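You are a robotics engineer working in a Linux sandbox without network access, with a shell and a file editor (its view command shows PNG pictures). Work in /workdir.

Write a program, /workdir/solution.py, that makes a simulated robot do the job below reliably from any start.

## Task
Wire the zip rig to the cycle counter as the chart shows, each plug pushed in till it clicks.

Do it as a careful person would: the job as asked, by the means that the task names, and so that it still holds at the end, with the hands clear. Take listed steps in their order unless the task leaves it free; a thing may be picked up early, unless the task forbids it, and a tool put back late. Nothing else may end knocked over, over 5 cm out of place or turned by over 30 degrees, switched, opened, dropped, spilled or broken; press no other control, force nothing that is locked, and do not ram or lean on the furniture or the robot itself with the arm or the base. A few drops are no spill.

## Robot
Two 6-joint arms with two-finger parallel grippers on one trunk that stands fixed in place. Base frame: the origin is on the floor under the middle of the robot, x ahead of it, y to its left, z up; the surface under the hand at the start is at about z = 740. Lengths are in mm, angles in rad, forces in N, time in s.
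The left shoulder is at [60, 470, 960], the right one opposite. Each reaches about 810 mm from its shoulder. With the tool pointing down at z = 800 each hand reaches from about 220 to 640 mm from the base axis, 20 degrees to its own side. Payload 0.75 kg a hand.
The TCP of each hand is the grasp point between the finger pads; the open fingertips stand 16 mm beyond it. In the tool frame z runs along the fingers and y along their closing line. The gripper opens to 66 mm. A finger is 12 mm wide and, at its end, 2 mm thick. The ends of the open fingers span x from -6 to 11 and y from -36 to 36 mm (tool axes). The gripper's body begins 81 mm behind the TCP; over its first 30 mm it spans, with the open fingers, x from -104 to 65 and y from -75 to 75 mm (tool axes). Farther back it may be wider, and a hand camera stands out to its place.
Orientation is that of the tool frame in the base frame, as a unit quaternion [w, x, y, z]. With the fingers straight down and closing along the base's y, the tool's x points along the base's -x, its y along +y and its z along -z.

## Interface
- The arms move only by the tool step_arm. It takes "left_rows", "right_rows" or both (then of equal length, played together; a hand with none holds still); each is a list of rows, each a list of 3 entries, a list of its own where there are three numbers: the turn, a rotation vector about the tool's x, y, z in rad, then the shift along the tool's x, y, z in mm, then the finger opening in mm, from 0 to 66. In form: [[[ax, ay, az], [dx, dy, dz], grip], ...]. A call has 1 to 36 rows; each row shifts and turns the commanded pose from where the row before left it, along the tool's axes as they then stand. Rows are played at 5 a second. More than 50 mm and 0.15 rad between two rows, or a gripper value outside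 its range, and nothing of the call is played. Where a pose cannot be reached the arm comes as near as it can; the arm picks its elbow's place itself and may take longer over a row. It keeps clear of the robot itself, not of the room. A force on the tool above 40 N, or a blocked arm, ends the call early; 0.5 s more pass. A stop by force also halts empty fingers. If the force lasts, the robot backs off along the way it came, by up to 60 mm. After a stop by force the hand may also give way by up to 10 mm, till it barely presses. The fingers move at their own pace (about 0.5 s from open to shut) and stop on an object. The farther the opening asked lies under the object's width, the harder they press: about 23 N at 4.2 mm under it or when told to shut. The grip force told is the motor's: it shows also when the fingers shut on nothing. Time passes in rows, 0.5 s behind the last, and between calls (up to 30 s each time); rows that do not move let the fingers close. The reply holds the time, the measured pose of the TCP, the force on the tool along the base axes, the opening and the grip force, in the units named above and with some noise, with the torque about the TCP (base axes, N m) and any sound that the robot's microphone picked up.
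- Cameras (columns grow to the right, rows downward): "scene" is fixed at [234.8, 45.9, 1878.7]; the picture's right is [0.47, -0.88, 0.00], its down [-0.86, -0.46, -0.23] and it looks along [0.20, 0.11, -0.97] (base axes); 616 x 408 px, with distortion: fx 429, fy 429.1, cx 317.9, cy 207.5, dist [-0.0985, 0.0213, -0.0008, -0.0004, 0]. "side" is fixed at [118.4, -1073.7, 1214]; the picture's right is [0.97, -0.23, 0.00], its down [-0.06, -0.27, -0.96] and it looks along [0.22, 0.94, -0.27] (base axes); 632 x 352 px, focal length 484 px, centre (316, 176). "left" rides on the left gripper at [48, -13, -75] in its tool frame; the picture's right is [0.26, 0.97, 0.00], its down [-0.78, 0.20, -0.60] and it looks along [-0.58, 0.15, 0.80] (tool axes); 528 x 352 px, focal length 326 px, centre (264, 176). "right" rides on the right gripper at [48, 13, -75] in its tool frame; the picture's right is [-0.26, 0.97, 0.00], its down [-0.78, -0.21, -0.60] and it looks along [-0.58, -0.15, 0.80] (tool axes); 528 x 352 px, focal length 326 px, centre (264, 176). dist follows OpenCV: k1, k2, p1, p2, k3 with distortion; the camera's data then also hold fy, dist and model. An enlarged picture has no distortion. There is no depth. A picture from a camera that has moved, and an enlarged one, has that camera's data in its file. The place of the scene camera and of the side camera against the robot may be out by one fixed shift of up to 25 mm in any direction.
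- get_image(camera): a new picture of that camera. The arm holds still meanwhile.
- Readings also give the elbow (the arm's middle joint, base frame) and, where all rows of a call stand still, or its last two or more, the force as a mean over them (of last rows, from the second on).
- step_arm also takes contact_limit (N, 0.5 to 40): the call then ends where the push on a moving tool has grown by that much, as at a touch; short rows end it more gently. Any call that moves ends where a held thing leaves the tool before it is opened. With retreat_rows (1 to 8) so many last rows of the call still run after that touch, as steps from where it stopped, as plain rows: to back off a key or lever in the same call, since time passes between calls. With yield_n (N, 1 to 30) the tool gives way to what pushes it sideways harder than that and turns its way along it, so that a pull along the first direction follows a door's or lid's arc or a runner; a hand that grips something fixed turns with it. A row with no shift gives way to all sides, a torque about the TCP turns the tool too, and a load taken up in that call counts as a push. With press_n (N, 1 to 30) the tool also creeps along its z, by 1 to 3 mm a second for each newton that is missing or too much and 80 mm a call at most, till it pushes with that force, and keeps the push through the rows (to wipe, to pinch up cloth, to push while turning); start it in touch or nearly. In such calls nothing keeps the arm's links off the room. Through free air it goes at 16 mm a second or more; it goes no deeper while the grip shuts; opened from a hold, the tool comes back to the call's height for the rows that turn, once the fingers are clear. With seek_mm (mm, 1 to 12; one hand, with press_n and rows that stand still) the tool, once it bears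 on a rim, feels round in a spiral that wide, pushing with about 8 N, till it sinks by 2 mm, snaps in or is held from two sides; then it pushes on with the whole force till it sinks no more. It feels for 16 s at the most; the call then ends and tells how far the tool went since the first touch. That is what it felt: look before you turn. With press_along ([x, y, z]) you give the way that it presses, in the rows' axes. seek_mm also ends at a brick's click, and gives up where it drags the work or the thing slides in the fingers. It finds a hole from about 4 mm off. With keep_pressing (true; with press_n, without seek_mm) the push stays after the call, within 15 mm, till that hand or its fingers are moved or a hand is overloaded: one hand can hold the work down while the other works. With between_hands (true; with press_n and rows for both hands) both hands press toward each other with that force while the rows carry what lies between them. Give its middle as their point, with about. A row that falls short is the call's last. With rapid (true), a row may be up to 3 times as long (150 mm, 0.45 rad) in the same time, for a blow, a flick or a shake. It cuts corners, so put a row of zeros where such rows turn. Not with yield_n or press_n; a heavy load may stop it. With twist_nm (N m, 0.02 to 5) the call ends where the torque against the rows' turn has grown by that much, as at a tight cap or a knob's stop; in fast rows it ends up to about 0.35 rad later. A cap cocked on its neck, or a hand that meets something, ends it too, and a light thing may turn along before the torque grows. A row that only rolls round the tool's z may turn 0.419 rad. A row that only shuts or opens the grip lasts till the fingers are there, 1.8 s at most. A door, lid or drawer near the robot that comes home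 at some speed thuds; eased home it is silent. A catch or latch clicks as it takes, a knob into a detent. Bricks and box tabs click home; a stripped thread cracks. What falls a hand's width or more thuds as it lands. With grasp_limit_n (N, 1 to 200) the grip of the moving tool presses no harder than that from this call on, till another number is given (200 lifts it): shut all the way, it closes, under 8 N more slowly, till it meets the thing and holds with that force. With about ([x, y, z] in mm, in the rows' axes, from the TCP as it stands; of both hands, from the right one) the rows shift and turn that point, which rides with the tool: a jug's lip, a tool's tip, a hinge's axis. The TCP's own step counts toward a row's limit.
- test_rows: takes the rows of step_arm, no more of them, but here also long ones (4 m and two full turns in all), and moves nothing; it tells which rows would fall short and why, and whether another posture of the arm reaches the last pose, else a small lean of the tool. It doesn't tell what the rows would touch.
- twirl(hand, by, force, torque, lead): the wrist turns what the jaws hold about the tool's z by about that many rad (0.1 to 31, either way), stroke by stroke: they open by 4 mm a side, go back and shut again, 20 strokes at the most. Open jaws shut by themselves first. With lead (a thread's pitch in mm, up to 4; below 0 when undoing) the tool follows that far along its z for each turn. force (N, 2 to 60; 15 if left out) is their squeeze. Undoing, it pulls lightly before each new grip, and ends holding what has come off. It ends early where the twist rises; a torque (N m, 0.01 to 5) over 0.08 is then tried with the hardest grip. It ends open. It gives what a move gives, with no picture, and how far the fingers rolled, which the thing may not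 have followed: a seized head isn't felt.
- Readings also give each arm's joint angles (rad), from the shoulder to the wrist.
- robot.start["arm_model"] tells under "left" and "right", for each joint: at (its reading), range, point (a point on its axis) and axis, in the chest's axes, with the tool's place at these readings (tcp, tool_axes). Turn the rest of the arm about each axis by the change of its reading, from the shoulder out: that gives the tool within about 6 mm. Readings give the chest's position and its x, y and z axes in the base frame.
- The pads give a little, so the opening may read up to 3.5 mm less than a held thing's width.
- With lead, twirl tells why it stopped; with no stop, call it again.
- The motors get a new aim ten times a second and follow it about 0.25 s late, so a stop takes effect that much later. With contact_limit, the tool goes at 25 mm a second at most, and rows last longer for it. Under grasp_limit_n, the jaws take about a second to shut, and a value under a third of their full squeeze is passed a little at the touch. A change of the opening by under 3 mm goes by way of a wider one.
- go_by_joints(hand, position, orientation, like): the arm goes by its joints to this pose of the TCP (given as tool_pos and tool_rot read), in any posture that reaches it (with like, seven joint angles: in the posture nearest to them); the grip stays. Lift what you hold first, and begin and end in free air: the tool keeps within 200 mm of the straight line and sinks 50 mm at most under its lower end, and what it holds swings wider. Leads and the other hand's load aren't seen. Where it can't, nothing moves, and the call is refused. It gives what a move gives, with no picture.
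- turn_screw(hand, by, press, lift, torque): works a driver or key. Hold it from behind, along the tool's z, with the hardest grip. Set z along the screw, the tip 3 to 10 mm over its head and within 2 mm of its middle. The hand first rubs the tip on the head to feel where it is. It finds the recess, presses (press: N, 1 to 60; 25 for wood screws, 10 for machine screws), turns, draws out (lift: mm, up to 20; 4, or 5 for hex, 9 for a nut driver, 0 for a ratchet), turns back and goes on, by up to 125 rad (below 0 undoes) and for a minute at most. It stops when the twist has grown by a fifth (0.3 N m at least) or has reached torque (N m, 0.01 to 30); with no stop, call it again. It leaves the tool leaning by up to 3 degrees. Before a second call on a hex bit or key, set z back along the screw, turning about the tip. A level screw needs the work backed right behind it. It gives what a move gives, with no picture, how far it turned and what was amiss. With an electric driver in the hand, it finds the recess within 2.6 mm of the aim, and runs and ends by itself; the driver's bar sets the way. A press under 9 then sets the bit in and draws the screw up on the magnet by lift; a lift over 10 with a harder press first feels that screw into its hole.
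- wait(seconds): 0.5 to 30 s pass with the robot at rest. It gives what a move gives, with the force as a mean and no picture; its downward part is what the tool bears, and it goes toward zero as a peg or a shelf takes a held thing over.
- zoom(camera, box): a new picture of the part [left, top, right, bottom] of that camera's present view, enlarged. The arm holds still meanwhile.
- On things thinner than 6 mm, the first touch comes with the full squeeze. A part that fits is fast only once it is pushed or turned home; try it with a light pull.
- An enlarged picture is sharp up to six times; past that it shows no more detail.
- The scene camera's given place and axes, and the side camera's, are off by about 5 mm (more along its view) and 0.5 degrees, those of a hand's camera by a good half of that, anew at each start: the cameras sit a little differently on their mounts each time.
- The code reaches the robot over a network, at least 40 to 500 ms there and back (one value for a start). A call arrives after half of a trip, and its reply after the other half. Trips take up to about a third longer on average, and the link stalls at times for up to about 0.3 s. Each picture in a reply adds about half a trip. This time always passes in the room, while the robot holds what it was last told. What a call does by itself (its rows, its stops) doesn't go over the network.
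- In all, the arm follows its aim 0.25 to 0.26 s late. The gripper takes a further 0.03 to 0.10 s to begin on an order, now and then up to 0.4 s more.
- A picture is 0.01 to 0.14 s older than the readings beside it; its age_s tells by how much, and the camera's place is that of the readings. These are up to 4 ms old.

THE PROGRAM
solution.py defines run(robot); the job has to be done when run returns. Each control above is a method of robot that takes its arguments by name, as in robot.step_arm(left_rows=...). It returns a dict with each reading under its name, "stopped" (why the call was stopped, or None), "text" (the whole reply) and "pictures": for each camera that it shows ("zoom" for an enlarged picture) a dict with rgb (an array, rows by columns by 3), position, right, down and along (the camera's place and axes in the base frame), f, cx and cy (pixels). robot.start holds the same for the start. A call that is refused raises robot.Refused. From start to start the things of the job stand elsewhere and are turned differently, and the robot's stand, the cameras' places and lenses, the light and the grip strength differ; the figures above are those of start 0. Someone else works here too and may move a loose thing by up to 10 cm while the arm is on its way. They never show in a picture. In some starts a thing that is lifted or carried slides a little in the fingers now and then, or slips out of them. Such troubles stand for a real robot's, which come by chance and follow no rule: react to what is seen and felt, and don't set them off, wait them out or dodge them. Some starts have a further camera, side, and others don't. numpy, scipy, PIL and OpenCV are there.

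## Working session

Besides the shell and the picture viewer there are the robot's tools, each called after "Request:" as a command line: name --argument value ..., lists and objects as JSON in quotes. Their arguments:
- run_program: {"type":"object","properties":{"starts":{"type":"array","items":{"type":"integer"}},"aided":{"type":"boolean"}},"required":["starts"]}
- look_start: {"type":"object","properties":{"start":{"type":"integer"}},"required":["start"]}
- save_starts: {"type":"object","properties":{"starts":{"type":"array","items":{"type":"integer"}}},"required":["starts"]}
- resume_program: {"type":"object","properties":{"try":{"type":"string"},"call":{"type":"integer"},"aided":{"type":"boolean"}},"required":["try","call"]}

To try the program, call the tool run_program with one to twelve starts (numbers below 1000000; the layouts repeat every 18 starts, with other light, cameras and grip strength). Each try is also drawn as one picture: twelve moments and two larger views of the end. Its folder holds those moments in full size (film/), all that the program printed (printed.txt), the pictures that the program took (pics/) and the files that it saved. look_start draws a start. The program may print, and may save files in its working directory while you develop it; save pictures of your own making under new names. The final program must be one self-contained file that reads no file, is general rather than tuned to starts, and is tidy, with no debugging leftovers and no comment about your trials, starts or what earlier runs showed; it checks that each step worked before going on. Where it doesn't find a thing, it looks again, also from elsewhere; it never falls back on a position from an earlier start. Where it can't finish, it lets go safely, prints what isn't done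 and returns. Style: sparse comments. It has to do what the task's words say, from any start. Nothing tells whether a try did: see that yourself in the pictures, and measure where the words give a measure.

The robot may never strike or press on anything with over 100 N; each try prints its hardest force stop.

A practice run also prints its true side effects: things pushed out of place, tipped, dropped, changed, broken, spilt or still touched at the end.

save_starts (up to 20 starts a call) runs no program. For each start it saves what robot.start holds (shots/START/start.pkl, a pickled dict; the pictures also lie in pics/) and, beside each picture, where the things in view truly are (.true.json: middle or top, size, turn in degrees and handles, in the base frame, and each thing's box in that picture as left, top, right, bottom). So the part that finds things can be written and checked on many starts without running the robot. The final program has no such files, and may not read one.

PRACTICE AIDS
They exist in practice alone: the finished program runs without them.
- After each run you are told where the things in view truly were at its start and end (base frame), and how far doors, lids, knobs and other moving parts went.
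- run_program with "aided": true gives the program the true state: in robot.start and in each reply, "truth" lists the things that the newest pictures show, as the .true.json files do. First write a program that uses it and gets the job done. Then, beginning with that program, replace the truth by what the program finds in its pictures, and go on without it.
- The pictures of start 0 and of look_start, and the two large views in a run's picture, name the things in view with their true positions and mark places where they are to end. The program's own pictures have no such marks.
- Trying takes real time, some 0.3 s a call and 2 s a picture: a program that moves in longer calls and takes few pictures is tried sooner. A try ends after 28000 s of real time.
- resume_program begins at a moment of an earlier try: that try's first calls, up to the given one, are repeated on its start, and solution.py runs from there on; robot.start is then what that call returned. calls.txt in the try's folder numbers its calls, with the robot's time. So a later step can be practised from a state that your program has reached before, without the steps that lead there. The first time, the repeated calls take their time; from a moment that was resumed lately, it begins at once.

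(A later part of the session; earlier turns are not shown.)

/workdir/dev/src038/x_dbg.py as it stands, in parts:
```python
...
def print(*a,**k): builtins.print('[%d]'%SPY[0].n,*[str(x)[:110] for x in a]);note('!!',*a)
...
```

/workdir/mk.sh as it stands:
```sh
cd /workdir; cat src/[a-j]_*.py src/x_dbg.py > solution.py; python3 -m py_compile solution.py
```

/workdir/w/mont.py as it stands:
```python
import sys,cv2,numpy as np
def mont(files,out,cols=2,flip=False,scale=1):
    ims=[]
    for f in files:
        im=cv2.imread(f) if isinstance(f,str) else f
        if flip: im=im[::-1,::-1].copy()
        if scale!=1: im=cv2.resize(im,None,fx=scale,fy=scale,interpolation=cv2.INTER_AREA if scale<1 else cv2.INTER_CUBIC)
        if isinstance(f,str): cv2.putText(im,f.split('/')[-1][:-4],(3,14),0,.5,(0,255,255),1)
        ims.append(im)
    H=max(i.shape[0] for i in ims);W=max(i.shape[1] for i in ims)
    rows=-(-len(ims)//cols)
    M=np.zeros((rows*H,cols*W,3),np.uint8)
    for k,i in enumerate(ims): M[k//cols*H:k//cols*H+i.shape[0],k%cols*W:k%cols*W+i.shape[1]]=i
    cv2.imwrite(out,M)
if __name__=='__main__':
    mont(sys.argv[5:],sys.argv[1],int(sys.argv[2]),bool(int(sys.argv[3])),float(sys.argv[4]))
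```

View /workdir/w/m.png

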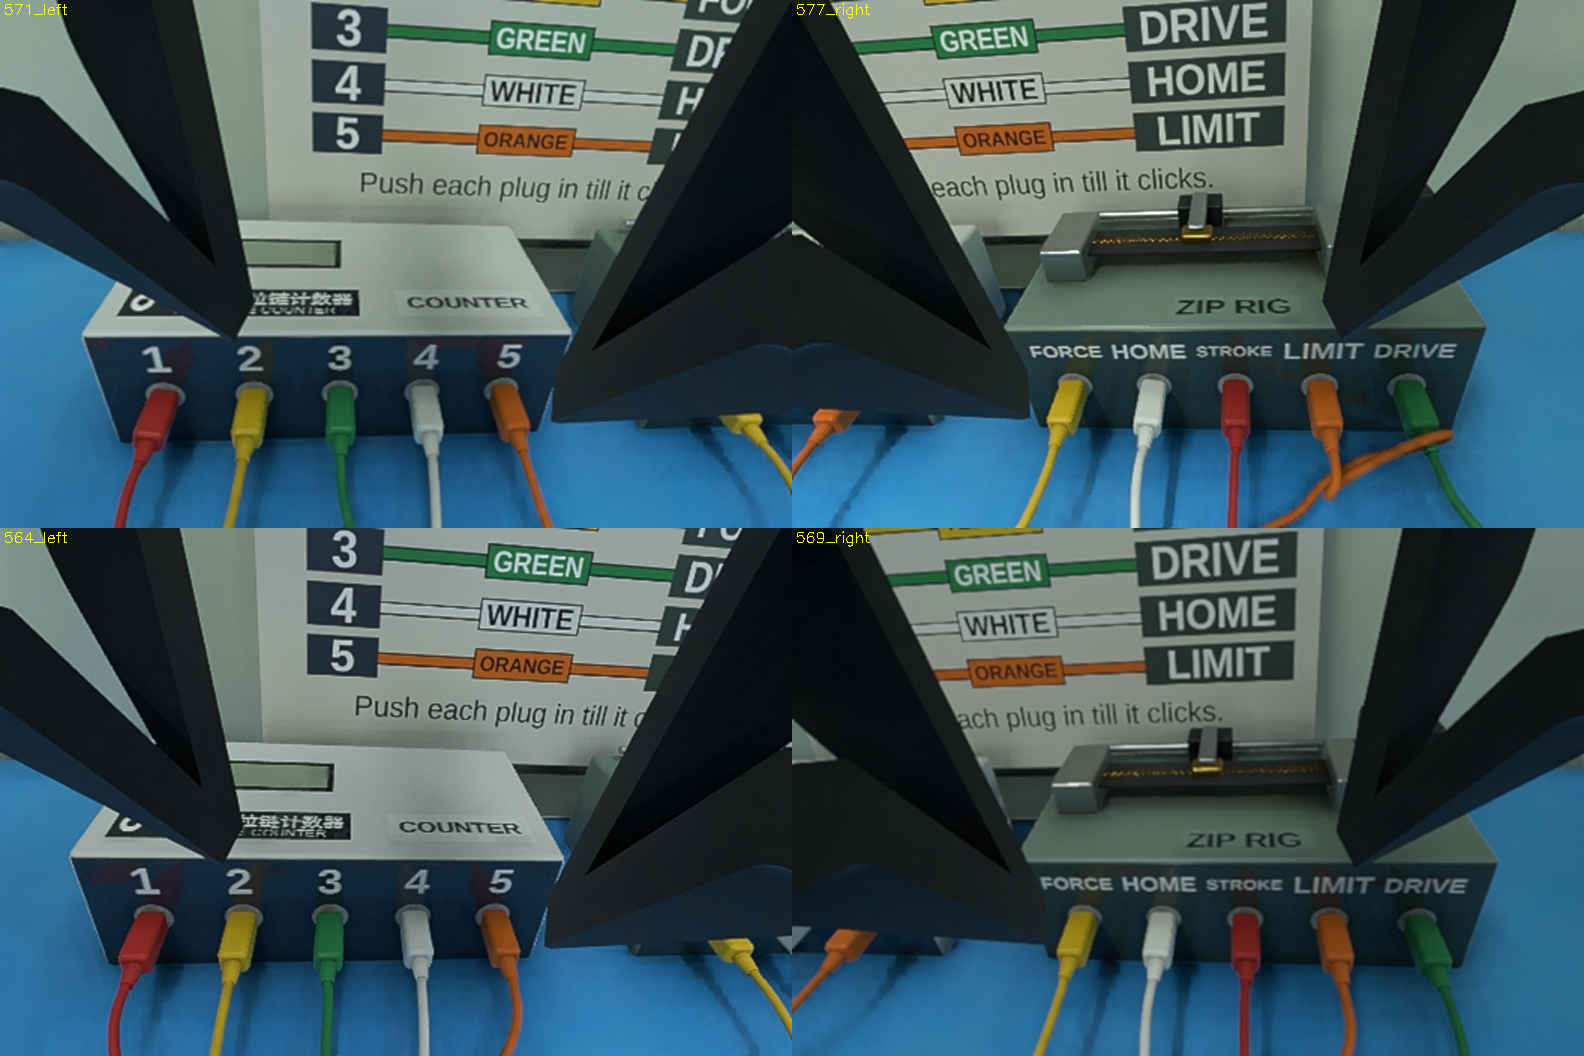

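View /workdir/w/m2.png

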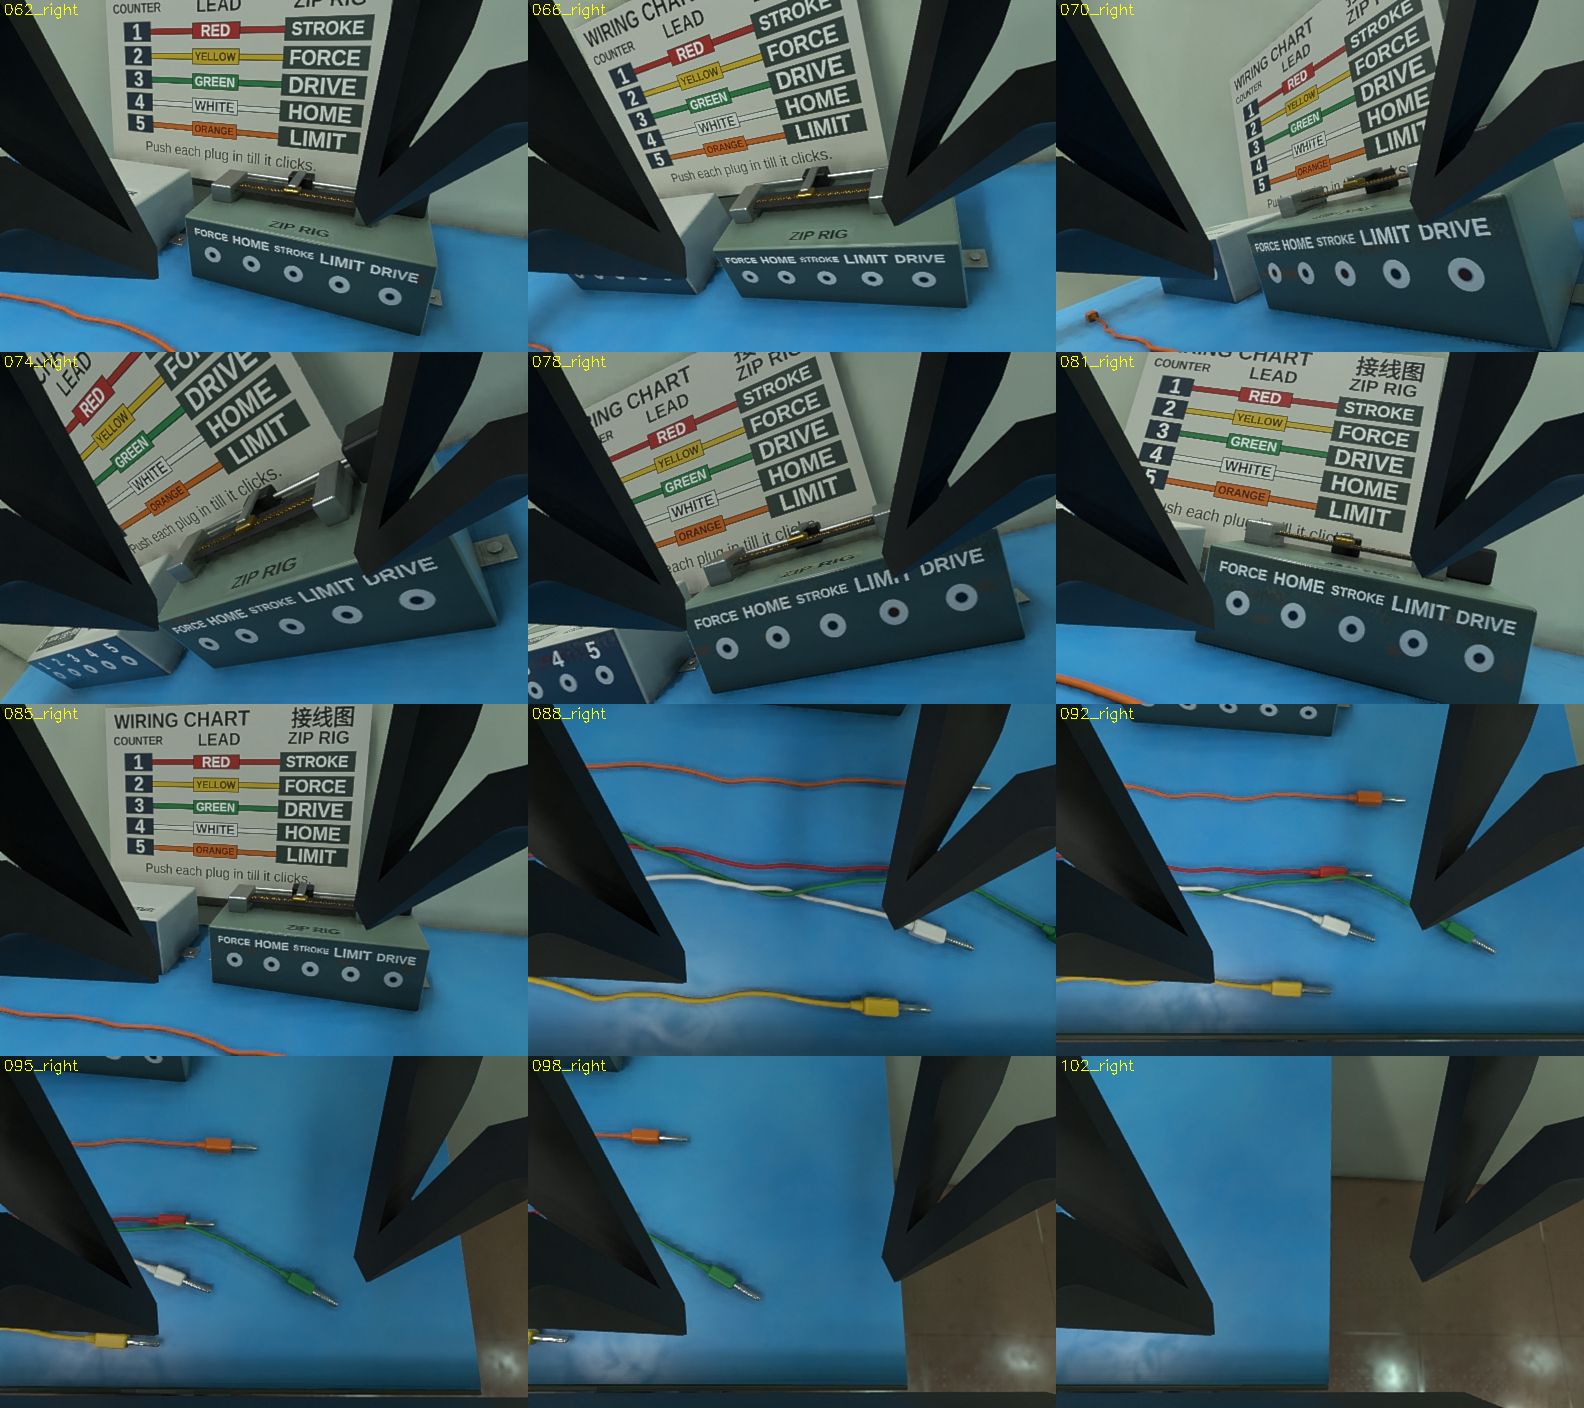

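Request:
run_program --starts '[212,213,214,215,216,217,218,219,220,221,222,223]' --aided false

```text
start 212: the program ran to its end; ended at 715 s after 604 calls; force stops 1, the hardest at 40 N; side effects: none; picture: runs/040_start212/film.png
truly, at the start (base frame, mm): red lead middle [280.0, 23.0, 745.0]; red plug middle [299.0, 345.0, 747.0], turned -17.0 degrees; red plug middle [301.0, -303.0, 747.0], turned 175.0 degrees; yellow lead middle [247.0, 98.0, 743.0]; yellow plug middle [256.0, 431.0, 747.0], turned -2.0 degrees; yellow plug middle [239.0, -235.0, 747.0], turned 178.0 degrees; green lead middle [436.0, 232.0, 743.0]; green plug middle [420.0, 563.0, 747.0], turned 5.0 degrees; green plug middle [464.0, -99.0, 747.0], turned -176.0 degrees; white lead middle [314.0, 141.0, 743.0]; white plug middle [321.0, 472.0, 747.0], turned -1.0 degrees; white plug middle [258.0, -183.0, 747.0], turned 164.0 degrees; orange lead middle [442.0, 58.0, 744.0]; orange plug middle [458.0, 390.0, 747.0], turned -2.0 degrees; orange plug middle [431.0, -275.0, 747.0], turned 178.0 degrees
truly, at the end (base frame, mm): red lead middle [369.0, 171.0, 759.0]; red plug middle [517.0, 375.0, 780.0], turned -91.0 degrees; red plug middle [517.0, -25.0, 780.0], turned -90.0 degrees; yellow lead middle [352.0, 205.0, 755.0]; yellow plug middle [517.0, 330.0, 780.0], turned -90.0 degrees; yellow plug middle [517.0, 65.0, 780.0], turned -90.0 degrees; green lead middle [371.0, 91.0, 754.0]; green plug middle [517.0, 285.0, 780.0], turned -90.0 degrees; green plug middle [517.0, -115.0, 780.0], turned -90.0 degrees; white lead middle [346.0, 131.0, 757.0]; white plug middle [517.0, 240.0, 780.0], turned -90.0 degrees; white plug middle [517.0, 20.0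, 780.0], turned -90.0 degrees; orange lead middle [352.0, 60.0, 755.0]; orange plug middle [517.0, 195.0, 780.0], turned -90.0 degrees; orange plug middle [517.0, -70.0, 780.0], turned -90.0 degrees
yellow plug: stopped in row 2 (left hand): the force on the tool passed its limit at 40 N (the readings are from after the stop); the commanded pose is now the measured one
All ten plugs are home.

start 213: the program ran to its end; ended at 758 s after 526 calls; force stops 0; side effects: none; picture: runs/040_start213/film.png
truly, at the start (base frame, mm): red lead middle [353.0, -43.0, 744.0]; red plug middle [334.0, 286.0, 747.0], turned -1.0 degrees; red plug middle [380.0, -371.0, 747.0], turned 174.0 degrees; yellow lead middle [244.0, -52.0, 743.0]; yellow plug middle [213.0, 279.0, 747.0], turned 6.0 degrees; yellow plug middle [277.0, -383.0, 747.0], turned -174.0 degrees; green lead middle [493.0, 191.0, 743.0]; green plug middle [494.0, 524.0, 747.0], turned 0.0 degrees; green plug middle [490.0, -142.0, 747.0], turned 180.0 degrees; white lead middle [284.0, 51.0, 744.0]; white plug middle [301.0, 378.0, 747.0], turned 6.0 degrees; white plug middle [208.0, -270.0, 747.0], turned 172.0 degrees; orange lead middle [388.0, 30.0, 743.0]; orange plug middle [442.0, 358.0, 747.0], turned -9.0 degrees; orange plug middle [341.0, -298.0, 747.0], turned 178.0 degrees
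truly, at the end (base frame, mm): red lead middle [381.0, 102.0, 761.0]; red plug middle [517.0, 325.0, 780.0], turned -90.0 degrees; red plug middle [517.0, -75.0, 780.0], turned -90.0 degrees; yellow lead middle [350.0, 135.0, 759.0]; yellow plug middle [517.0, 280.0, 780.0], turned -90.0 degrees; yellow plug middle [517.0, 15.0, 780.0], turned -90.0 degrees; green lead middle [378.0, 57.0, 754.0]; green plug middle [517.0, 235.0, 780.0], turned -90.0 degrees; green plug middle [517.0, -165.0, 780.0], turned -90.0 degrees; white lead middle [348.0, 93.0, 757.0]; white plug middle [517.0, 190.0, 780.0], turned -90.0 degrees; white plug middle [517.0, -30.0, 780.0], turned -90.0 degrees; orange lead middle [353.0, 20.0, 755.0]; orange plug middle [517.0, 145.0, 780.0], turned -90.0 degrees; orange plug middle [517.0, -120.0, 780.0], turned -90.0 degrees
All ten plugs are home.

start 214: the program ran to its end; ended at 693 s after 535 calls; force stops 0; side effects: none; picture: runs/040_start214/film.png
truly, at the start (base frame, mm): red lead middle [263.0, -21.0, 743.0]; red plug middle [310.0, 309.0, 747.0], turned -8.0 degrees; red plug middle [216.0, -351.0, 747.0], turned 172.0 degrees; yellow lead middle [239.0, 119.0, 743.0]; yellow plug middle [258.0, 451.0, 747.0], turned -2.0 degrees; yellow plug middle [200.0, -211.0, 747.0], turned 168.0 degrees; green lead middle [485.0, 47.0, 743.0]; green plug middle [474.0, 379.0, 747.0], turned 2.0 degrees; green plug middle [495.0, -286.0, 747.0], turned -178.0 degrees; white lead middle [322.0, 129.0, 743.0]; white plug middle [368.0, 459.0, 747.0], turned -8.0 degrees; white plug middle [276.0, -201.0, 747.0], turned 172.0 degrees; orange lead middle [425.0, 6.0, 743.0]; orange plug middle [432.0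, 339.0, 747.0], turned -1.0 degrees; orange plug middle [418.0, -327.0, 747.0], turned 179.0 degrees
truly, at the end (base frame, mm): red lead middle [369.0, 122.0, 760.0]; red plug middle [517.0, 325.0, 780.0], turned -89.0 degrees; red plug middle [517.0, -75.0, 780.0], turned -90.0 degrees; yellow lead middle [351.0, 158.0, 755.0]; yellow plug middle [517.0, 280.0, 780.0], turned -90.0 degrees; yellow plug middle [517.0, 15.0, 780.0], turned -90.0 degrees; green lead middle [370.0, 39.0, 754.0]; green plug middle [516.0, 235.0, 780.0], turned -90.0 degrees; green plug middle [517.0, -165.0, 780.0], turned -90.0 degrees; white lead middle [348.0, 95.0, 756.0]; white plug middle [517.0, 190.0, 780.0], turned -90.0 degrees; white plug middle [517.0, -30.0, 780.0], turned -90.0 degrees; orange lead middle [351.0, 11.0, 755.0]; orange plug middle [517.0, 145.0, 780.0], turned -90.0 degrees; orange plug middle [517.0, -120.0, 780.0], turned -90.0 degrees
All ten plugs are home.

start 215: the program ran to its end; ended at 777 s after 540 calls; force stops 0; side effects: none; picture: runs/040_start215/film.png
truly, at the start (base frame, mm): red lead middle [329.0, 188.0, 743.0]; red plug middle [334.0, 521.0, 747.0], turned -1.0 degrees; red plug middle [325.0, -144.0, 747.0], turned -178.0 degrees; yellow lead middle [219.0, 162.0, 743.0]; yellow plug middle [233.0, 494.0, 747.0], turned -2.0 degrees; yellow plug middle [206.0, -171.0, 747.0], turned 178.0 degrees; green lead middle [369.0, 56.0, 743.0]; green plug middle [404.0, 379.0, 747.0], turned 4.0 degrees; green plug middle [337.0, -268.0, 747.0], turned -177.0 degrees; white lead middle [380.0, 267.0, 744.0]; white plug middle [387.0, 600.0, 747.0], turned -2.0 degrees; white plug middle [381.0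, -66.0, 747.0], turned 179.0 degrees; orange lead middle [486.0, 139.0, 743.0]; orange plug middle [496.0, 472.0, 747.0], turned -2.0 degrees; orange plug middle [477.0, -194.0, 747.0], turned 178.0 degrees
truly, at the end (base frame, mm): red lead middle [370.0, 226.0, 758.0]; red plug middle [517.0, 425.0, 780.0], turned -90.0 degrees; red plug middle [517.0, 25.0, 780.0], turned -90.0 degrees; yellow lead middle [351.0, 226.0, 758.0]; yellow plug middle [517.0, 380.0, 780.0], turned -90.0 degrees; yellow plug middle [517.0, 115.0, 780.0], turned -90.0 degrees; green lead middle [370.0, 135.0, 754.0]; green plug middle [517.0, 335.0, 780.0], turned -90.0 degrees; green plug middle [517.0, -65.0, 780.0], turned -91.0 degrees; white lead middle [354.0, 191.0, 755.0]; white plug middle [517.0, 290.0, 780.0], turned -90.0 degrees; white plug middle [517.0, 70.0, 780.0], turned -90.0 degrees; orange lead middle [355.0, 130.0, 755.0]; orange plug middle [517.0, 245.0, 780.0], turned -90.0 degrees; orange plug middle [517.0, -20.0, 780.0], turned -90.0 degrees
All ten plugs are home.

start 216: the program ran to its end; ended at 687 s after 518 calls; force stops 1, the hardest at 40 N; side effects: none; picture: runs/040_start216/film.png
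truly, at the start (base frame, mm): red lead middle [449.0, 62.0, 744.0]; red plug middle [402.0, 390.0, 747.0], turned 9.0 degrees; red plug middle [505.0, -265.0, 747.0], turned -171.0 degrees; yellow lead middle [343.0, 285.0, 743.0]; yellow plug middle [388.0, 614.0, 747.0], turned -8.0 degrees; yellow plug middle [298.0, -45.0, 747.0], turned 173.0 degrees; green lead middle [455.0, 216.0, 743.0]; green plug middle [451.0, 545.0, 747.0], turned 3.0 degrees; green plug middle [432.0, -114.0, 747.0], turned -174.0 degrees; white lead middle [303.0, 101.0, 743.0]; white plug middle [258.0, 430.0, 747.0], turned 8.0 degrees; white plug middle [349.0, -229.0, 747.0], turned -172.0 degrees; orange lead middle [508.0, 246.0, 743.0]; orange plug middle [529.0, 578.0, 747.0], turned -4.0 degrees; orange plug middle [522.0, -85.0, 747.0], turned -171.0 degrees
truly, at the end (base frame, mm): red lead middle [425.0, 202.0, 756.0]; red plug middle [567.0, 425.0, 780.0], turned -90.0 degrees; red plug middle [567.0, 25.0, 780.0], turned -90.0 degrees; yellow lead middle [400.0, 257.0, 756.0]; yellow plug middle [567.0, 380.0, 780.0], turned -90.0 degrees; yellow plug middle [567.0, 115.0, 780.0], turned -90.0 degrees; green lead middle [463.0, 169.0, 754.0]; green plug middle [567.0, 335.0, 780.0], turned -90.0 degrees; green plug middle [567.0, -65.0, 780.0], turned -90.0 degrees; white lead middle [396.0, 176.0, 758.0]; white plug middle [567.0, 290.0, 780.0], turned -90.0 degrees; white plug middle [567.0, 70.0, 780.0], turned -90.0 degrees; orange lead middle [415.0, 114.0, 756.0]; orange plug middle [567.0, 245.0, 780.0], turned -90.0 degrees; orange plug middle [567.0, -20.0, 780.0], turned -90.0 degrees
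yellow plug: stopped in row 2 (left hand): the force on the tool passed its limit at 40 N (the readings are from after the stop); the commanded pose is now the measured one
All ten plugs are home.

start 217: the program ran to its end; ended at 676 s after 508 calls; force stops 1, the hardest at 40 N; side effects: none; picture: runs/040_start217/film.png
truly, at the start (base frame, mm): red lead middle [341.0, 56.0, 743.0]; red plug middle [354.0, 389.0, 747.0], turned -8.0 degrees; red plug middle [325.0, -276.0, 747.0], turned 177.0 degrees; yellow lead middle [212.0, -29.0, 743.0]; yellow plug middle [198.0, 303.0, 747.0], turned 3.0 degrees; yellow plug middle [227.0, -362.0, 747.0], turned -177.0 degrees; green lead middle [446.0, 42.0, 743.0]; green plug middle [492.0, 372.0, 747.0], turned -8.0 degrees; green plug middle [400.0, -288.0, 747.0], turned 172.0 degrees; white lead middle [318.0, 119.0, 744.0]; white plug middle [393.0, 438.0, 747.0], turned -6.0 degrees; white plug middle [268.0, -207.0, 747.0], turned 169.0 degrees; orange lead middle [379.0, -49.0, 743.0]; orange plug middle [409.0, 283.0, 747.0], turned -5.0 degrees; orange plug middle [350.0, -380.0, 747.0], turned 175.0 degrees
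truly, at the end (base frame, mm): red lead middle [372.0, 62.0, 755.0]; red plug middle [517.0, 275.0, 780.0], turned -90.0 degrees; red plug middle [517.0, -125.0, 780.0], turned -90.0 degrees; yellow lead middle [348.0, 89.0, 759.0]; yellow plug middle [517.0, 230.0, 780.0], turned -89.0 degrees; yellow plug middle [517.0, -35.0, 780.0], turned -90.0 degrees; green lead middle [376.0, 4.0, 754.0]; green plug middle [517.0, 185.0, 780.0], turned -90.0 degrees; green plug middle [517.0, -215.0, 780.0], turned -90.0 degrees; white lead middle [350.0, 54.0, 756.0]; white plug middle [517.0, 140.0, 780.0], turned -90.0 degrees; white plug middle [517.0, -80.0, 780.0], turned -90.0 degrees; orange lead middle [353.0, -10.0, 756.0]; orange plug middle [517.0, 95.0, 780.0], turned -90.0 degrees; orange plug middle [517.0, -170.0, 780.0], turned -90.0 degrees
yellow plug: stopped in row 2 (right hand): the force on the tool passed its limit at 40 N (the readings are from after the stop); the commanded pose is now the measured one
All ten plugs are home.

start 218: the program ran to its end; ended at 829 s after 526 calls; force stops 0; side effects: none; picture: runs/040_start218/film.png
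truly, at the start (base frame, mm): red lead middle [333.0, 153.0, 743.0]; red plug middle [323.0, 483.0, 747.0], turned 2.0 degrees; red plug middle [339.0, -174.0, 747.0], turned 166.0 degrees; yellow lead middle [236.0, 162.0, 743.0]; yellow plug middle [229.0, 495.0, 747.0], turned 1.0 degrees; yellow plug middle [244.0, -171.0, 747.0], turned -179.0 degrees; green lead middle [473.0, 77.0, 743.0]; green plug middle [469.0, 409.0, 747.0], turned 0.0 degrees; green plug middle [475.0, -257.0, 747.0], turned -179.0 degrees; white lead middle [282.0, 65.0, 743.0]; white plug middle [308.0, 397.0, 747.0], turned -4.0 degrees; white plug middle [256.0, -267.0, 747.0], turned 176.0 degrees; orange lead middle [351.0, 135.0, 744.0]; orange plug middle [423.0, 455.0, 747.0], turned -6.0 degrees; orange plug middle [298.0, -183.0, 747.0], turned -173.0 degrees
truly, at the end (base frame, mm): red lead middle [370.0, 217.0, 756.0]; red plug middle [517.0, 425.0, 780.0], turned -90.0 degrees; red plug middle [517.0, 25.0, 780.0], turned -90.0 degrees; yellow lead middle [349.0, 249.0, 757.0]; yellow plug middle [517.0, 380.0, 780.0], turned -90.0 degrees; yellow plug middle [517.0, 115.0, 780.0], turned -89.0 degrees; green lead middle [372.0, 137.0, 754.0]; green plug middle [517.0, 335.0, 780.0], turned -90.0 degrees; green plug middle [517.0, -65.0, 780.0], turned -90.0 degrees; white lead middle [345.0, 182.0, 757.0]; white plug middle [517.0, 290.0, 780.0], turned -90.0 degrees; white plug middle [517.0, 70.0, 780.0], turned -90.0 degrees; orange lead middle [351.0, 115.0, 756.0]; orange plug middle [517.0, 245.0, 780.0], turned -90.0 degrees; orange plug middle [516.0, -20.0, 780.0], turned -90.0 degrees
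red plug: stopped in row 2 (left hand): the arm was blocked; the commanded pose is now the measured one
All ten plugs are home.

start 219: the program ran to its end; ended at 669 s after 522 calls; force stops 0; side effects: none; picture: runs/040_start219/film.png
truly, at the start (base frame, mm): red lead middle [341.0, 213.0, 743.0]; red plug middle [345.0, 546.0, 747.0], turned -1.0 degrees; red plug middle [336.0, -120.0, 747.0], turned 179.0 degrees; yellow lead middle [244.0, 58.0, 743.0]; yellow plug middle [277.0, 390.0, 747.0], turned -7.0 degrees; yellow plug middle [215.0, -274.0, 747.0], turned 173.0 degrees; green lead middle [361.0, 100.0, 743.0]; green plug middle [389.0, 431.0, 747.0], turned -5.0 degrees; green plug middle [333.0, -232.0, 747.0], turned 175.0 degrees; white lead middle [239.0, 189.0, 743.0]; white plug middle [266.0, 521.0, 747.0], turned -5.0 degrees; white plug middle [211.0, -143.0, 747.0], turned 176.0 degrees; orange lead middle [499.0, 77.0, 743.0]; orange plug middle [458.0, 408.0, 747.0], turned 7.0 degrees; orange plug middle [541.0, -253.0, 747.0], turned -173.0 degrees
truly, at the end (base frame, mm): red lead middle [371.0, 217.0, 756.0]; red plug middle [517.0, 425.0, 780.0], turned -90.0 degrees; red plug middle [517.0, 25.0, 780.0], turned -90.0 degrees; yellow lead middle [353.0, 217.0, 757.0]; yellow plug middle [517.0, 380.0, 780.0], turned -90.0 degrees; yellow plug middle [516.0, 115.0, 780.0], turned -90.0 degrees; green lead middle [377.0, 142.0, 754.0]; green plug middle [517.0, 335.0, 780.0], turned -90.0 degrees; green plug middle [517.0, -65.0, 780.0], turned -90.0 degrees; white lead middle [345.0, 181.0, 757.0]; white plug middle [517.0, 290.0, 780.0], turned -90.0 degrees; white plug middle [517.0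, 70.0, 780.0], turned -90.0 degrees; orange lead middle [360.0, 154.0, 756.0]; orange plug middle [517.0, 245.0, 780.0], turned -90.0 degrees; orange plug middle [517.0, -20.0, 780.0], turned -90.0 degrees
All ten plugs are home.

start 220: the program ran to its end; ended at 767 s after 481 calls; force stops 0; side effects: none; picture: runs/040_start220/film.png
truly, at the start (base frame, mm): red lead middle [333.0, 97.0, 743.0]; red plug middle [335.0, 430.0, 747.0], turned 0.0 degrees; red plug middle [331.0, -236.0, 747.0], turned 180.0 degrees; yellow lead middle [258.0, -94.0, 743.0]; yellow plug middle [226.0, 237.0, 747.0], turned 6.0 degrees; yellow plug middle [291.0, -425.0, 747.0], turned -174.0 degrees; green lead middle [356.0, -94.0, 743.0]; green plug middle [366.0, 238.0, 747.0], turned -2.0 degrees; green plug middle [346.0, -427.0, 747.0], turned 178.0 degrees; white lead middle [276.0, 12.0, 743.0]; white plug middle [257.0, 344.0, 747.0], turned 3.0 degrees; white plug middle [295.0, -320.0, 747.0], turned -177.0 degrees; orange lead middle [457.0, -58.0, 743.0]; orange plug middle [416.0, 272.0, 747.0], turned 7.0 degrees; orange plug middle [499.0, -388.0, 747.0], turned -173.0 degrees
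truly, at the end (base frame, mm): red lead middle [371.0, 66.0, 756.0]; red plug middle [517.0, 275.0, 780.0], turned -89.0 degrees; red plug middle [517.0, -125.0, 780.0], turned -90.0 degrees; yellow lead middle [349.0, 99.0, 757.0]; yellow plug middle [517.0, 230.0, 780.0], turned -90.0 degrees; yellow plug middle [517.0, -35.0, 780.0], turned -91.0 degrees; green lead middle [379.0, -22.0, 754.0]; green plug middle [516.0, 185.0, 780.0], turned -90.0 degrees; green plug middle [517.0, -215.0, 780.0], turned -90.0 degrees; white lead middle [345.0, 27.0, 757.0]; white plug middle [517.0, 140.0, 780.0], turned -90.0 degrees; white plug middle [517.0, -80.0, 780.0], turned -90.0 degrees; orange lead middle [362.0, 9.0, 757.0]; orange plug middle [517.0, 95.0, 780.0], turned -90.0 degrees; orange plug middle [517.0, -170.0, 780.0], turned -90.0 degrees
All ten plugs are home.

start 221: the program ran to its end; ended at 744 s after 507 calls; force stops 0; side effects: none; picture: runs/040_start221/film.png
truly, at the start (base frame, mm): red lead middle [338.0, 122.0, 743.0]; red plug middle [326.0, 455.0, 747.0], turned 2.0 degrees; red plug middle [351.0, -210.0, 747.0], turned -178.0 degrees; yellow lead middle [221.0, 46.0, 743.0]; yellow plug middle [242.0, 378.0, 747.0], turned -4.0 degrees; yellow plug middle [201.0, -286.0, 747.0], turned 176.0 degrees; green lead middle [371.0, 119.0, 745.0]; green plug middle [371.0, 448.0, 747.0], turned 1.0 degrees; green plug middle [423.0, -204.0, 747.0], turned -172.0 degrees; white lead middle [397.0, -40.0, 743.0]; white plug middle [462.0, 286.0, 747.0], turned -12.0 degrees; white plug middle [339.0, -368.0, 747.0], turned 170.0 degrees; orange lead middle [468.0, 44.0, 743.0]; orange plug middle [439.0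, 376.0, 747.0], turned 5.0 degrees; orange plug middle [497.0, -288.0, 747.0], turned -175.0 degrees
truly, at the end (base frame, mm): red lead middle [370.0, 119.0, 757.0]; red plug middle [517.0, 325.0, 780.0], turned -90.0 degrees; red plug middle [517.0, -75.0, 780.0], turned -90.0 degrees; yellow lead middle [351.0, 139.0, 756.0]; yellow plug middle [517.0, 280.0, 780.0], turned -90.0 degrees; yellow plug middle [517.0, 15.0, 780.0], turned -90.0 degrees; green lead middle [381.0, 18.0, 754.0]; green plug middle [517.0, 235.0, 780.0], turned -90.0 degrees; green plug middle [517.0, -165.0, 780.0], turned -90.0 degrees; white lead middle [394.0, 35.0, 754.0]; white plug middle [517.0, 190.0, 780.0], turned -90.0 degrees; white plug middle [517.0, -30.0, 780.0], turned -90.0 degrees; orange lead middle [440.0, 30.0, 755.0]; orange plug middle [517.0, 145.0, 780.0], turned -90.0 degrees; orange plug middle [517.0, -120.0, 780.0], turned -90.0 degrees
All ten plugs are home.

start 222: the program ran to its end; ended at 740 s after 541 calls; force stops 1, the hardest at 40 N; side effects: none; picture: runs/040_start222/film.png
truly, at the start (base frame, mm): red lead middle [387.0, 198.0, 744.0]; red plug middle [374.0, 530.0, 747.0], turned 2.0 degrees; red plug middle [397.0, -133.0, 747.0], turned -174.0 degrees; yellow lead middle [330.0, 87.0, 743.0]; yellow plug middle [318.0, 420.0, 747.0], turned 2.0 degrees; yellow plug middle [344.0, -245.0, 747.0], turned -177.0 degrees; green lead middle [523.0, 126.0, 743.0]; green plug middle [518.0, 459.0, 747.0], turned 1.0 degrees; green plug middle [528.0, -207.0, 747.0], turned -179.0 degrees; white lead middle [346.0, 205.0, 743.0]; white plug middle [343.0, 538.0, 747.0], turned 0.0 degrees; white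 plug middle [366.0, -127.0, 747.0], turned -172.0 degrees; orange lead middle [398.0, 89.0, 743.0]; orange plug middle [364.0, 416.0, 747.0], turned -4.0 degrees; orange plug middle [420.0, -238.0, 747.0], turned 173.0 degrees
truly, at the end (base frame, mm): red lead middle [419.0, 222.0, 756.0]; red plug middle [566.0, 425.0, 780.0], turned -90.0 degrees; red plug middle [566.0, 25.0, 780.0], turned -90.0 degrees; yellow lead middle [400.0, 238.0, 757.0]; yellow plug middle [567.0, 380.0, 780.0], turned -91.0 degrees; yellow plug middle [567.0, 115.0, 780.0], turned -90.0 degrees; green lead middle [425.0, 136.0, 754.0]; green plug middle [567.0, 335.0, 780.0], turned -90.0 degrees; green plug middle [567.0, -65.0, 780.0], turned -90.0 degrees; white lead middle [395.0, 185.0, 757.0]; white plug middle [567.0, 290.0, 780.0], turned -90.0 degrees; white plug middle [567.0, 70.0, 780.0], turned -90.0 degrees; orange lead middle [402.0, 122.0, 756.0]; orange plug middle [567.0, 245.0, 780.0], turned -90.0 degrees; orange plug middle [566.0, -20.0, 780.0], turned -90.0 degrees
yellow plug: stopped in row 2 (left hand): the force on the tool passed its limit at 40 N (the readings are from after the stop); the commanded pose is now the measured one
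All ten plugs are home.

start 223: the program ran to its end; ended at 1230 s after 1199 calls; force stops 0; side effects: none; picture: runs/040_start223/film.png
truly, at the start (base frame, mm): red lead middle [448.0, 186.0, 743.0]; red plug middle [423.0, 518.0, 747.0], turned 5.0 degrees; red plug middle [475.0, -146.0, 747.0], turned -176.0 degrees; yellow lead middle [228.0, 87.0, 743.0]; yellow plug middle [203.0, 419.0, 747.0], turned 4.0 degrees; yellow plug middle [254.0, -245.0, 747.0], turned -176.0 degrees; green lead middle [423.0, -34.0, 743.0]; green plug middle [367.0, 294.0, 747.0], turned 10.0 degrees; green plug middle [479.0, -363.0, 747.0], turned -170.0 degrees; white lead middle [338.0, 101.0, 743.0]; white plug middle [321.0, 434.0, 747.0], turned 3.0 degrees; white plug middle [355.0, -231.0, 747.0], turned -177.0 degrees; orange lead middle [493.0, 10.0, 743.0]; orange plug middle [498.0, 339.0, 747.0], turned -12.0 degrees; orange plug middle [536.0, -320.0, 747.0], turned -171.0 degrees
truly, at the end (base frame, mm): red lead middle [408.0, 132.0, 748.0]; red plug middle [517.0, 325.0, 780.0], turned -90.0 degrees; red plug middle [475.0, -163.0, 747.0], turned 176.0 degrees; yellow lead middle [350.0, 149.0, 756.0]; yellow plug middle [517.0, 280.0, 780.0], turned -90.0 degrees; yellow plug middle [517.0, 15.0, 780.0], turned -89.0 degrees; green lead middle [370.0, 35.0, 755.0]; green plug middle [517.0, 235.0, 780.0], turned -90.0 degrees; green plug middle [517.0, -165.0, 780.0], turned -90.0 degrees; white lead middle [345.0, 78.0, 757.0]; white plug middle [517.0, 190.0, 780.0], turned -90.0 degrees; white plug middle [517.0, -30.0, 780.0], turned -91.0 degrees; orange lead middle [351.0, 16.0, 755.0]; orange plug middle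 [517.0, 145.0, 780.0], turned -90.0 degrees; orange plug middle [517.0, -120.0, 780.0], turned -90.0 degrees
red plug: no hand gets to it
red plug: no hand gets to it
red plug: no hand gets to it
red plug: no hand gets to it
red plug: no hand gets to it
red plug: no hand gets to it
red plug: no hand gets to it
red plug: no hand gets to it
red plug: no hand gets to it
red plug: no hand gets to it
Not done: no red plug in socket 3 from the left on the right box.
```

```bash
cd /workdir; python3 - <<'EOF'
import sys,glob;sys.path.insert(0,'w')
from mont import mont
P=sorted(glob.glob('runs/040_start223/pics/*.png'),key=lambda p:int(p.split('/')[-1].split('_')[0]))
print([p.split('/')[-1][:-4] for p in P[:110]])
R=[p for p in P if 'right' in p and int(p.split('/')[-1].split('_')[0])>84][:12]
mont(R,'w/m.png',3,True,1)
EOF
```

```text
['000_scene', '000_left', '000_right', '000_side', '006_left', '009_left', '013_left', '016_left', '020_left', '023_left', '027_left', '031_left', '035_left', '039_left', '042_left', '049_right', '053_right', '057_right', '061_right', '065_right', '069_right', '072_right', '076_right', '079_right', '083_right', '087_right', '090_right', '093_right', '097_right', '101_left', '105_left', '108_left', '111_left', '115_left', '118_left', '123_left', '131_zoom', '161_right', '166_right', '176_zoom', '203_right', '208_right', '215_zoom', '248_left', '252_left', '261_zoom', '289_left', '293_left', '301_zoom', '332_left', '336_left', '344_zoom', '371_left', '376_left', '392_left', '397_left', '405_zoom', '436_right', '442_left', '450_zoom', '477_right', '481_right', '489_zoom', '514_right', '517_right', '521_right', '524_right', '527_right', '532_left', '535_left', '538_left', '541_left', '544_left', '547_left', '550_left', '553_left', '556_left', '559_left',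 '564_right', '567_right', '570_right', '573_right', '576_right', '579_right', '582_right', '585_right', '588_right', '593_right', '596_right', '601_right', '604_right', '610_right', '613_right', '619_right', '622_right', '625_right', '628_right', '631_right', '634_right', '638_left', '641_left', '644_left', '647_left', '650_left', '655_right', '660_right', '663_right', '669_right', '672_right', '678_right']
```

View /workdir/w/m.png

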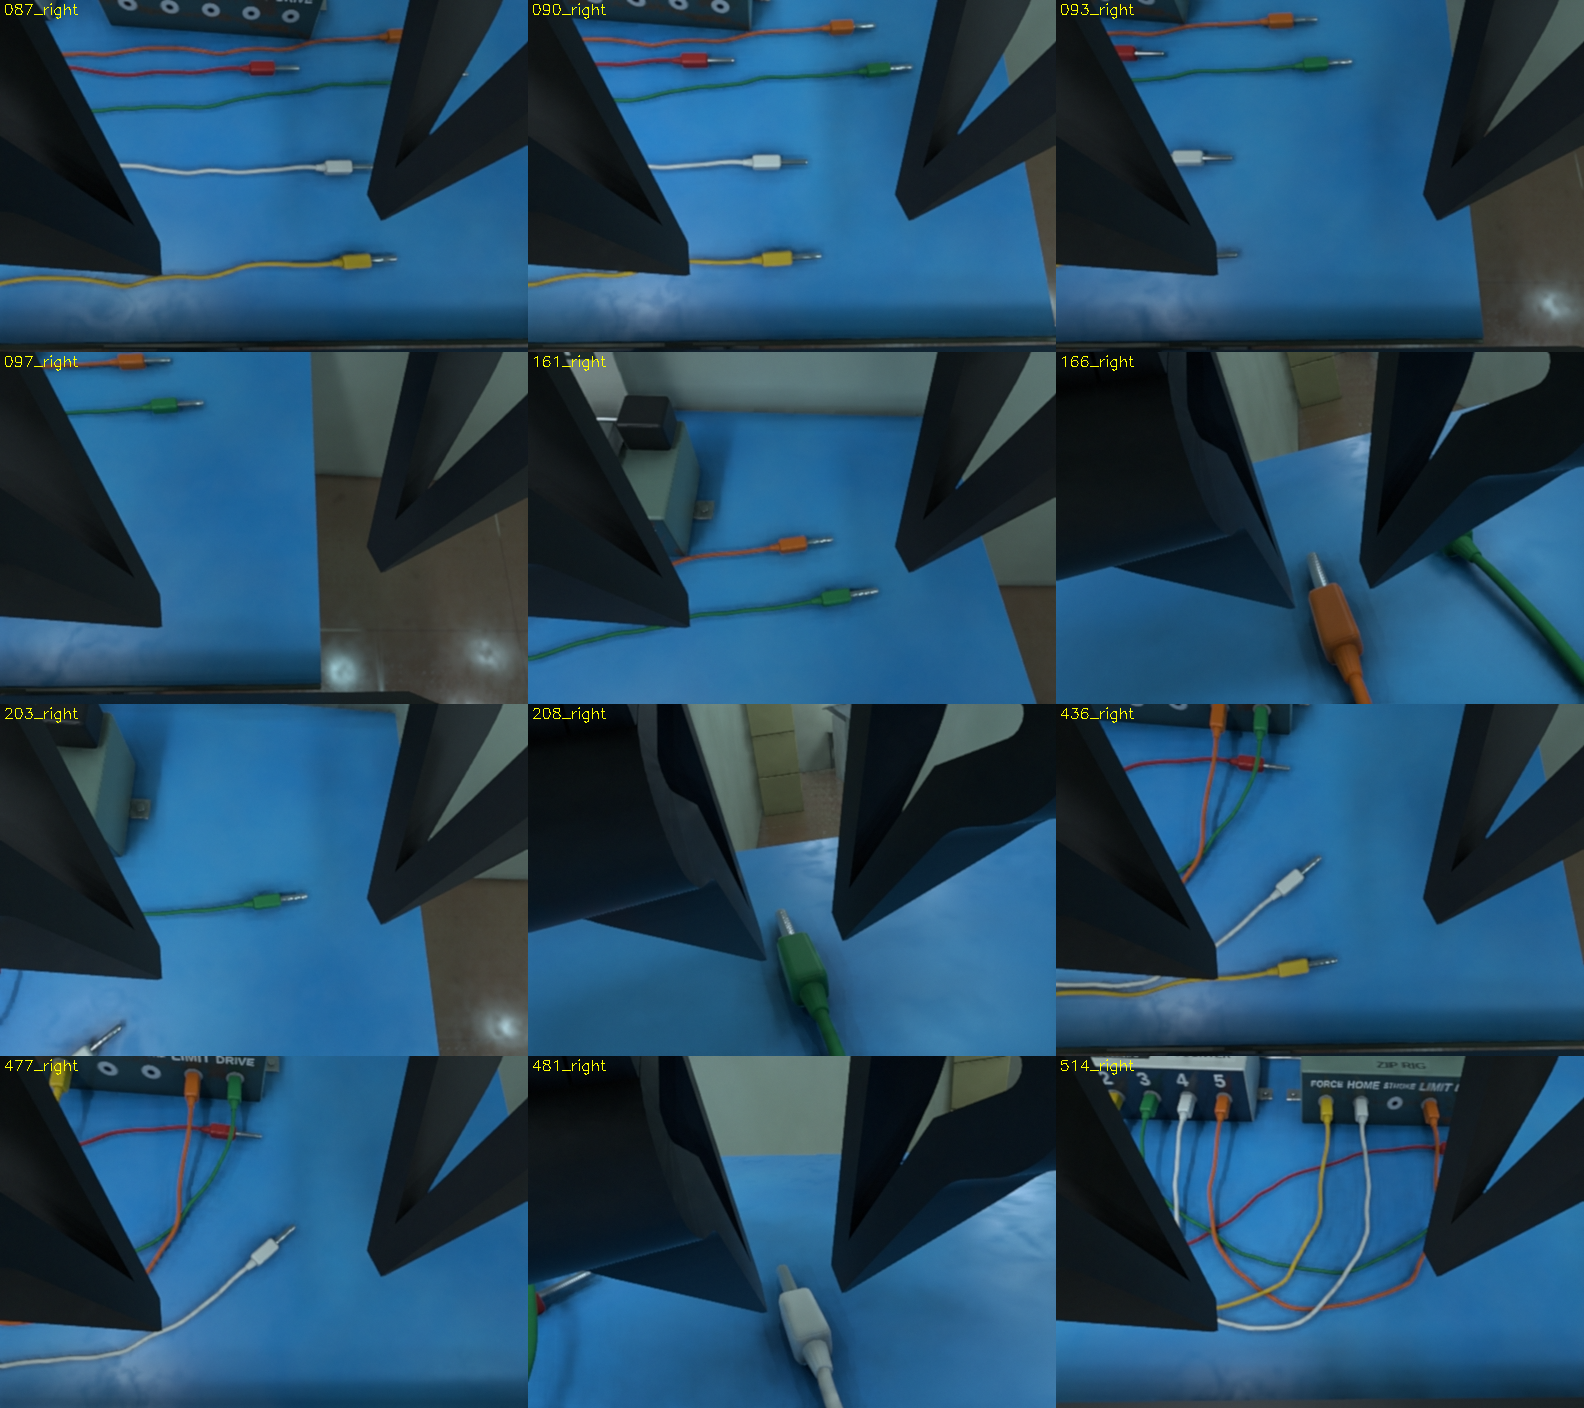

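View /workdir/runs/040_start223/film.png

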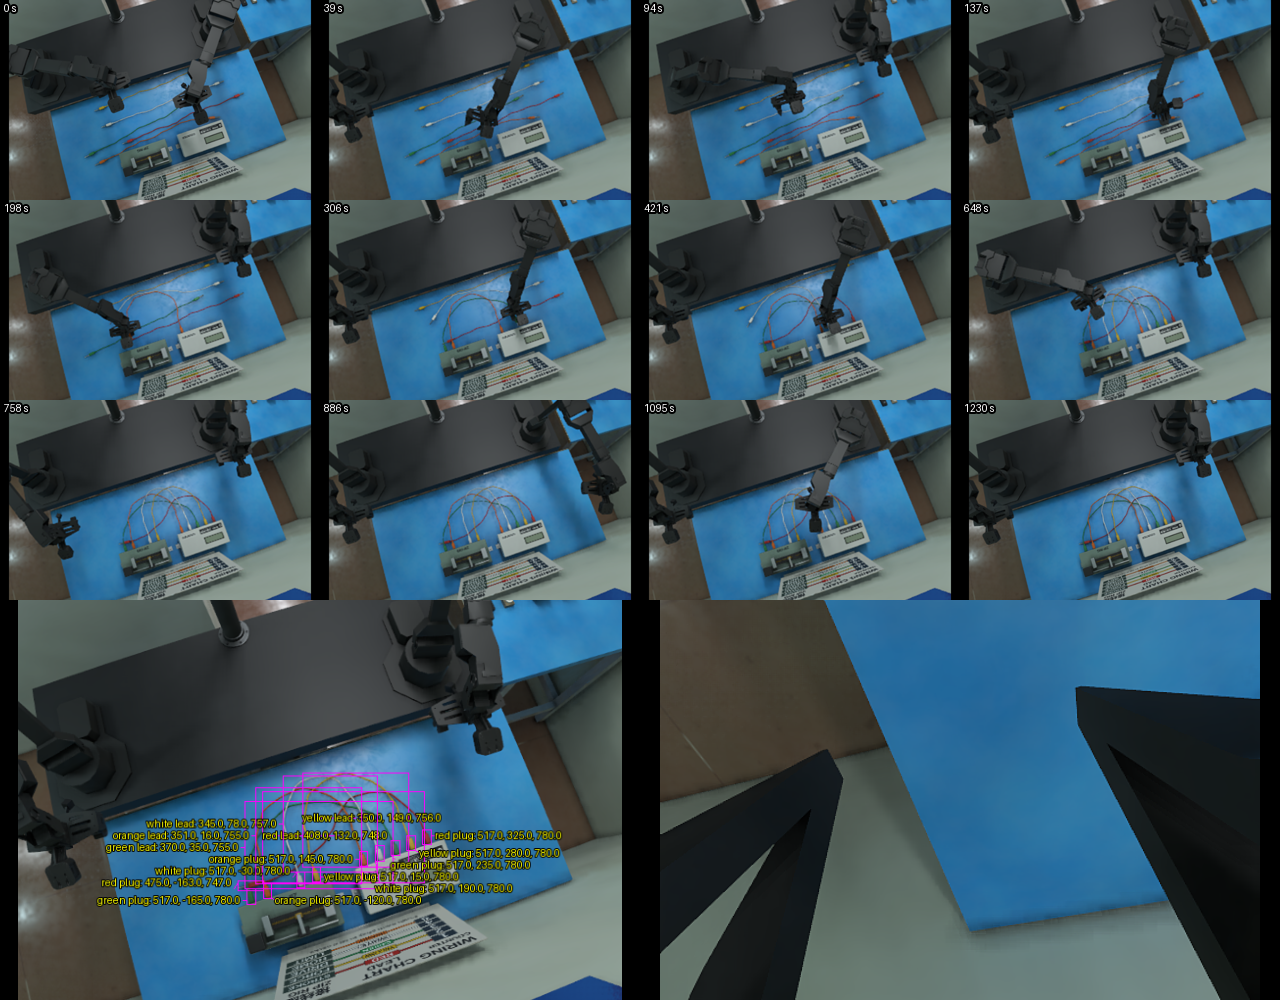

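```bash
cd /workdir; cp solution.py dev/final_a.py; cp -r src dev/src040; sh mk.sh; tail -3 solution.py | cut -c1-100
```

```text
    except Exception: builtins.print(traceback.format_exc());note(traceback.format_exc())
    print('seated',[s.seated for s in job.room.sockets],'cpu',time.process_time())
    pickle.dump(dict(views=VIEWS,start=dict(robot.start),errors=[a.errors for a in job.arms],panels=
```

Request:
run_program --starts '[223]' --aided true

```text
start 223: the program ran to its end; ended at 1226 s after 1192 calls; force stops 0; side effects: none; picture: runs/041_start223/film.png
truly, at the start (base frame, mm): red lead middle [448.0, 186.0, 743.0]; red plug middle [423.0, 518.0, 747.0], turned 5.0 degrees; red plug middle [475.0, -146.0, 747.0], turned -176.0 degrees; yellow lead middle [228.0, 87.0, 743.0]; yellow plug middle [203.0, 419.0, 747.0], turned 4.0 degrees; yellow plug middle [254.0, -245.0, 747.0], turned -176.0 degrees; green lead middle [423.0, -34.0, 743.0]; green plug middle [367.0, 294.0, 747.0], turned 10.0 degrees; green plug middle [479.0, -363.0, 747.0], turned -170.0 degrees; white lead middle [338.0, 101.0, 743.0]; white plug middle [321.0, 434.0, 747.0], turned 3.0 degrees; white plug middle [355.0, -231.0, 747.0], turned -177.0 degrees; orange lead middle [493.0, 10.0, 743.0]; orange plug middle [498.0, 339.0, 747.0], turned -12.0 degrees; orange plug middle [536.0, -320.0, 747.0], turned -171.0 degrees
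truly, at the end (base frame, mm): red lead middle [412.0, 132.0, 748.0]; red plug middle [517.0, 325.0, 780.0], turned -90.0 degrees; red plug middle [475.0, -164.0, 747.0], turned 174.0 degrees; yellow lead middle [349.0, 148.0, 756.0]; yellow plug middle [517.0, 280.0, 780.0], turned -90.0 degrees; yellow plug middle [517.0, 15.0, 780.0], turned -90.0 degrees; green lead middle [370.0, 35.0, 755.0]; green plug middle [517.0, 235.0, 780.0], turned -89.0 degrees; green plug middle [517.0, -165.0, 780.0], turned -90.0 degrees; white lead middle [345.0, 77.0, 757.0]; white plug middle [517.0, 190.0, 780.0], turned -90.0 degrees; white plug middle [517.0, -30.0, 780.0], turned -90.0 degrees; orange lead middle [351.0, 10.0, 755.0]; orange plug middle [517.0, 145.0, 780.0], turned -90.0 degrees; orange plug middle [517.0, -120.0, 780.0], turned -90.0 degrees
[572] red plug: no hand gets to it
[581] red plug: no hand gets to it
[590] red plug: no hand gets to it
[599] red plug: no hand gets to it
[640] red plug: no hand gets to it
[649] red plug: no hand gets to it
[658] red plug: no hand gets to it
[699] red plug: no hand gets to it
[708] red plug: no hand gets to it
[717] red plug: no hand gets to it
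[1192] Not done: no red plug in socket 3 from the left on the right box.
[1192] seated [True, True, True, True, True, True, True, False, True, True] cpu 79.62809587
```

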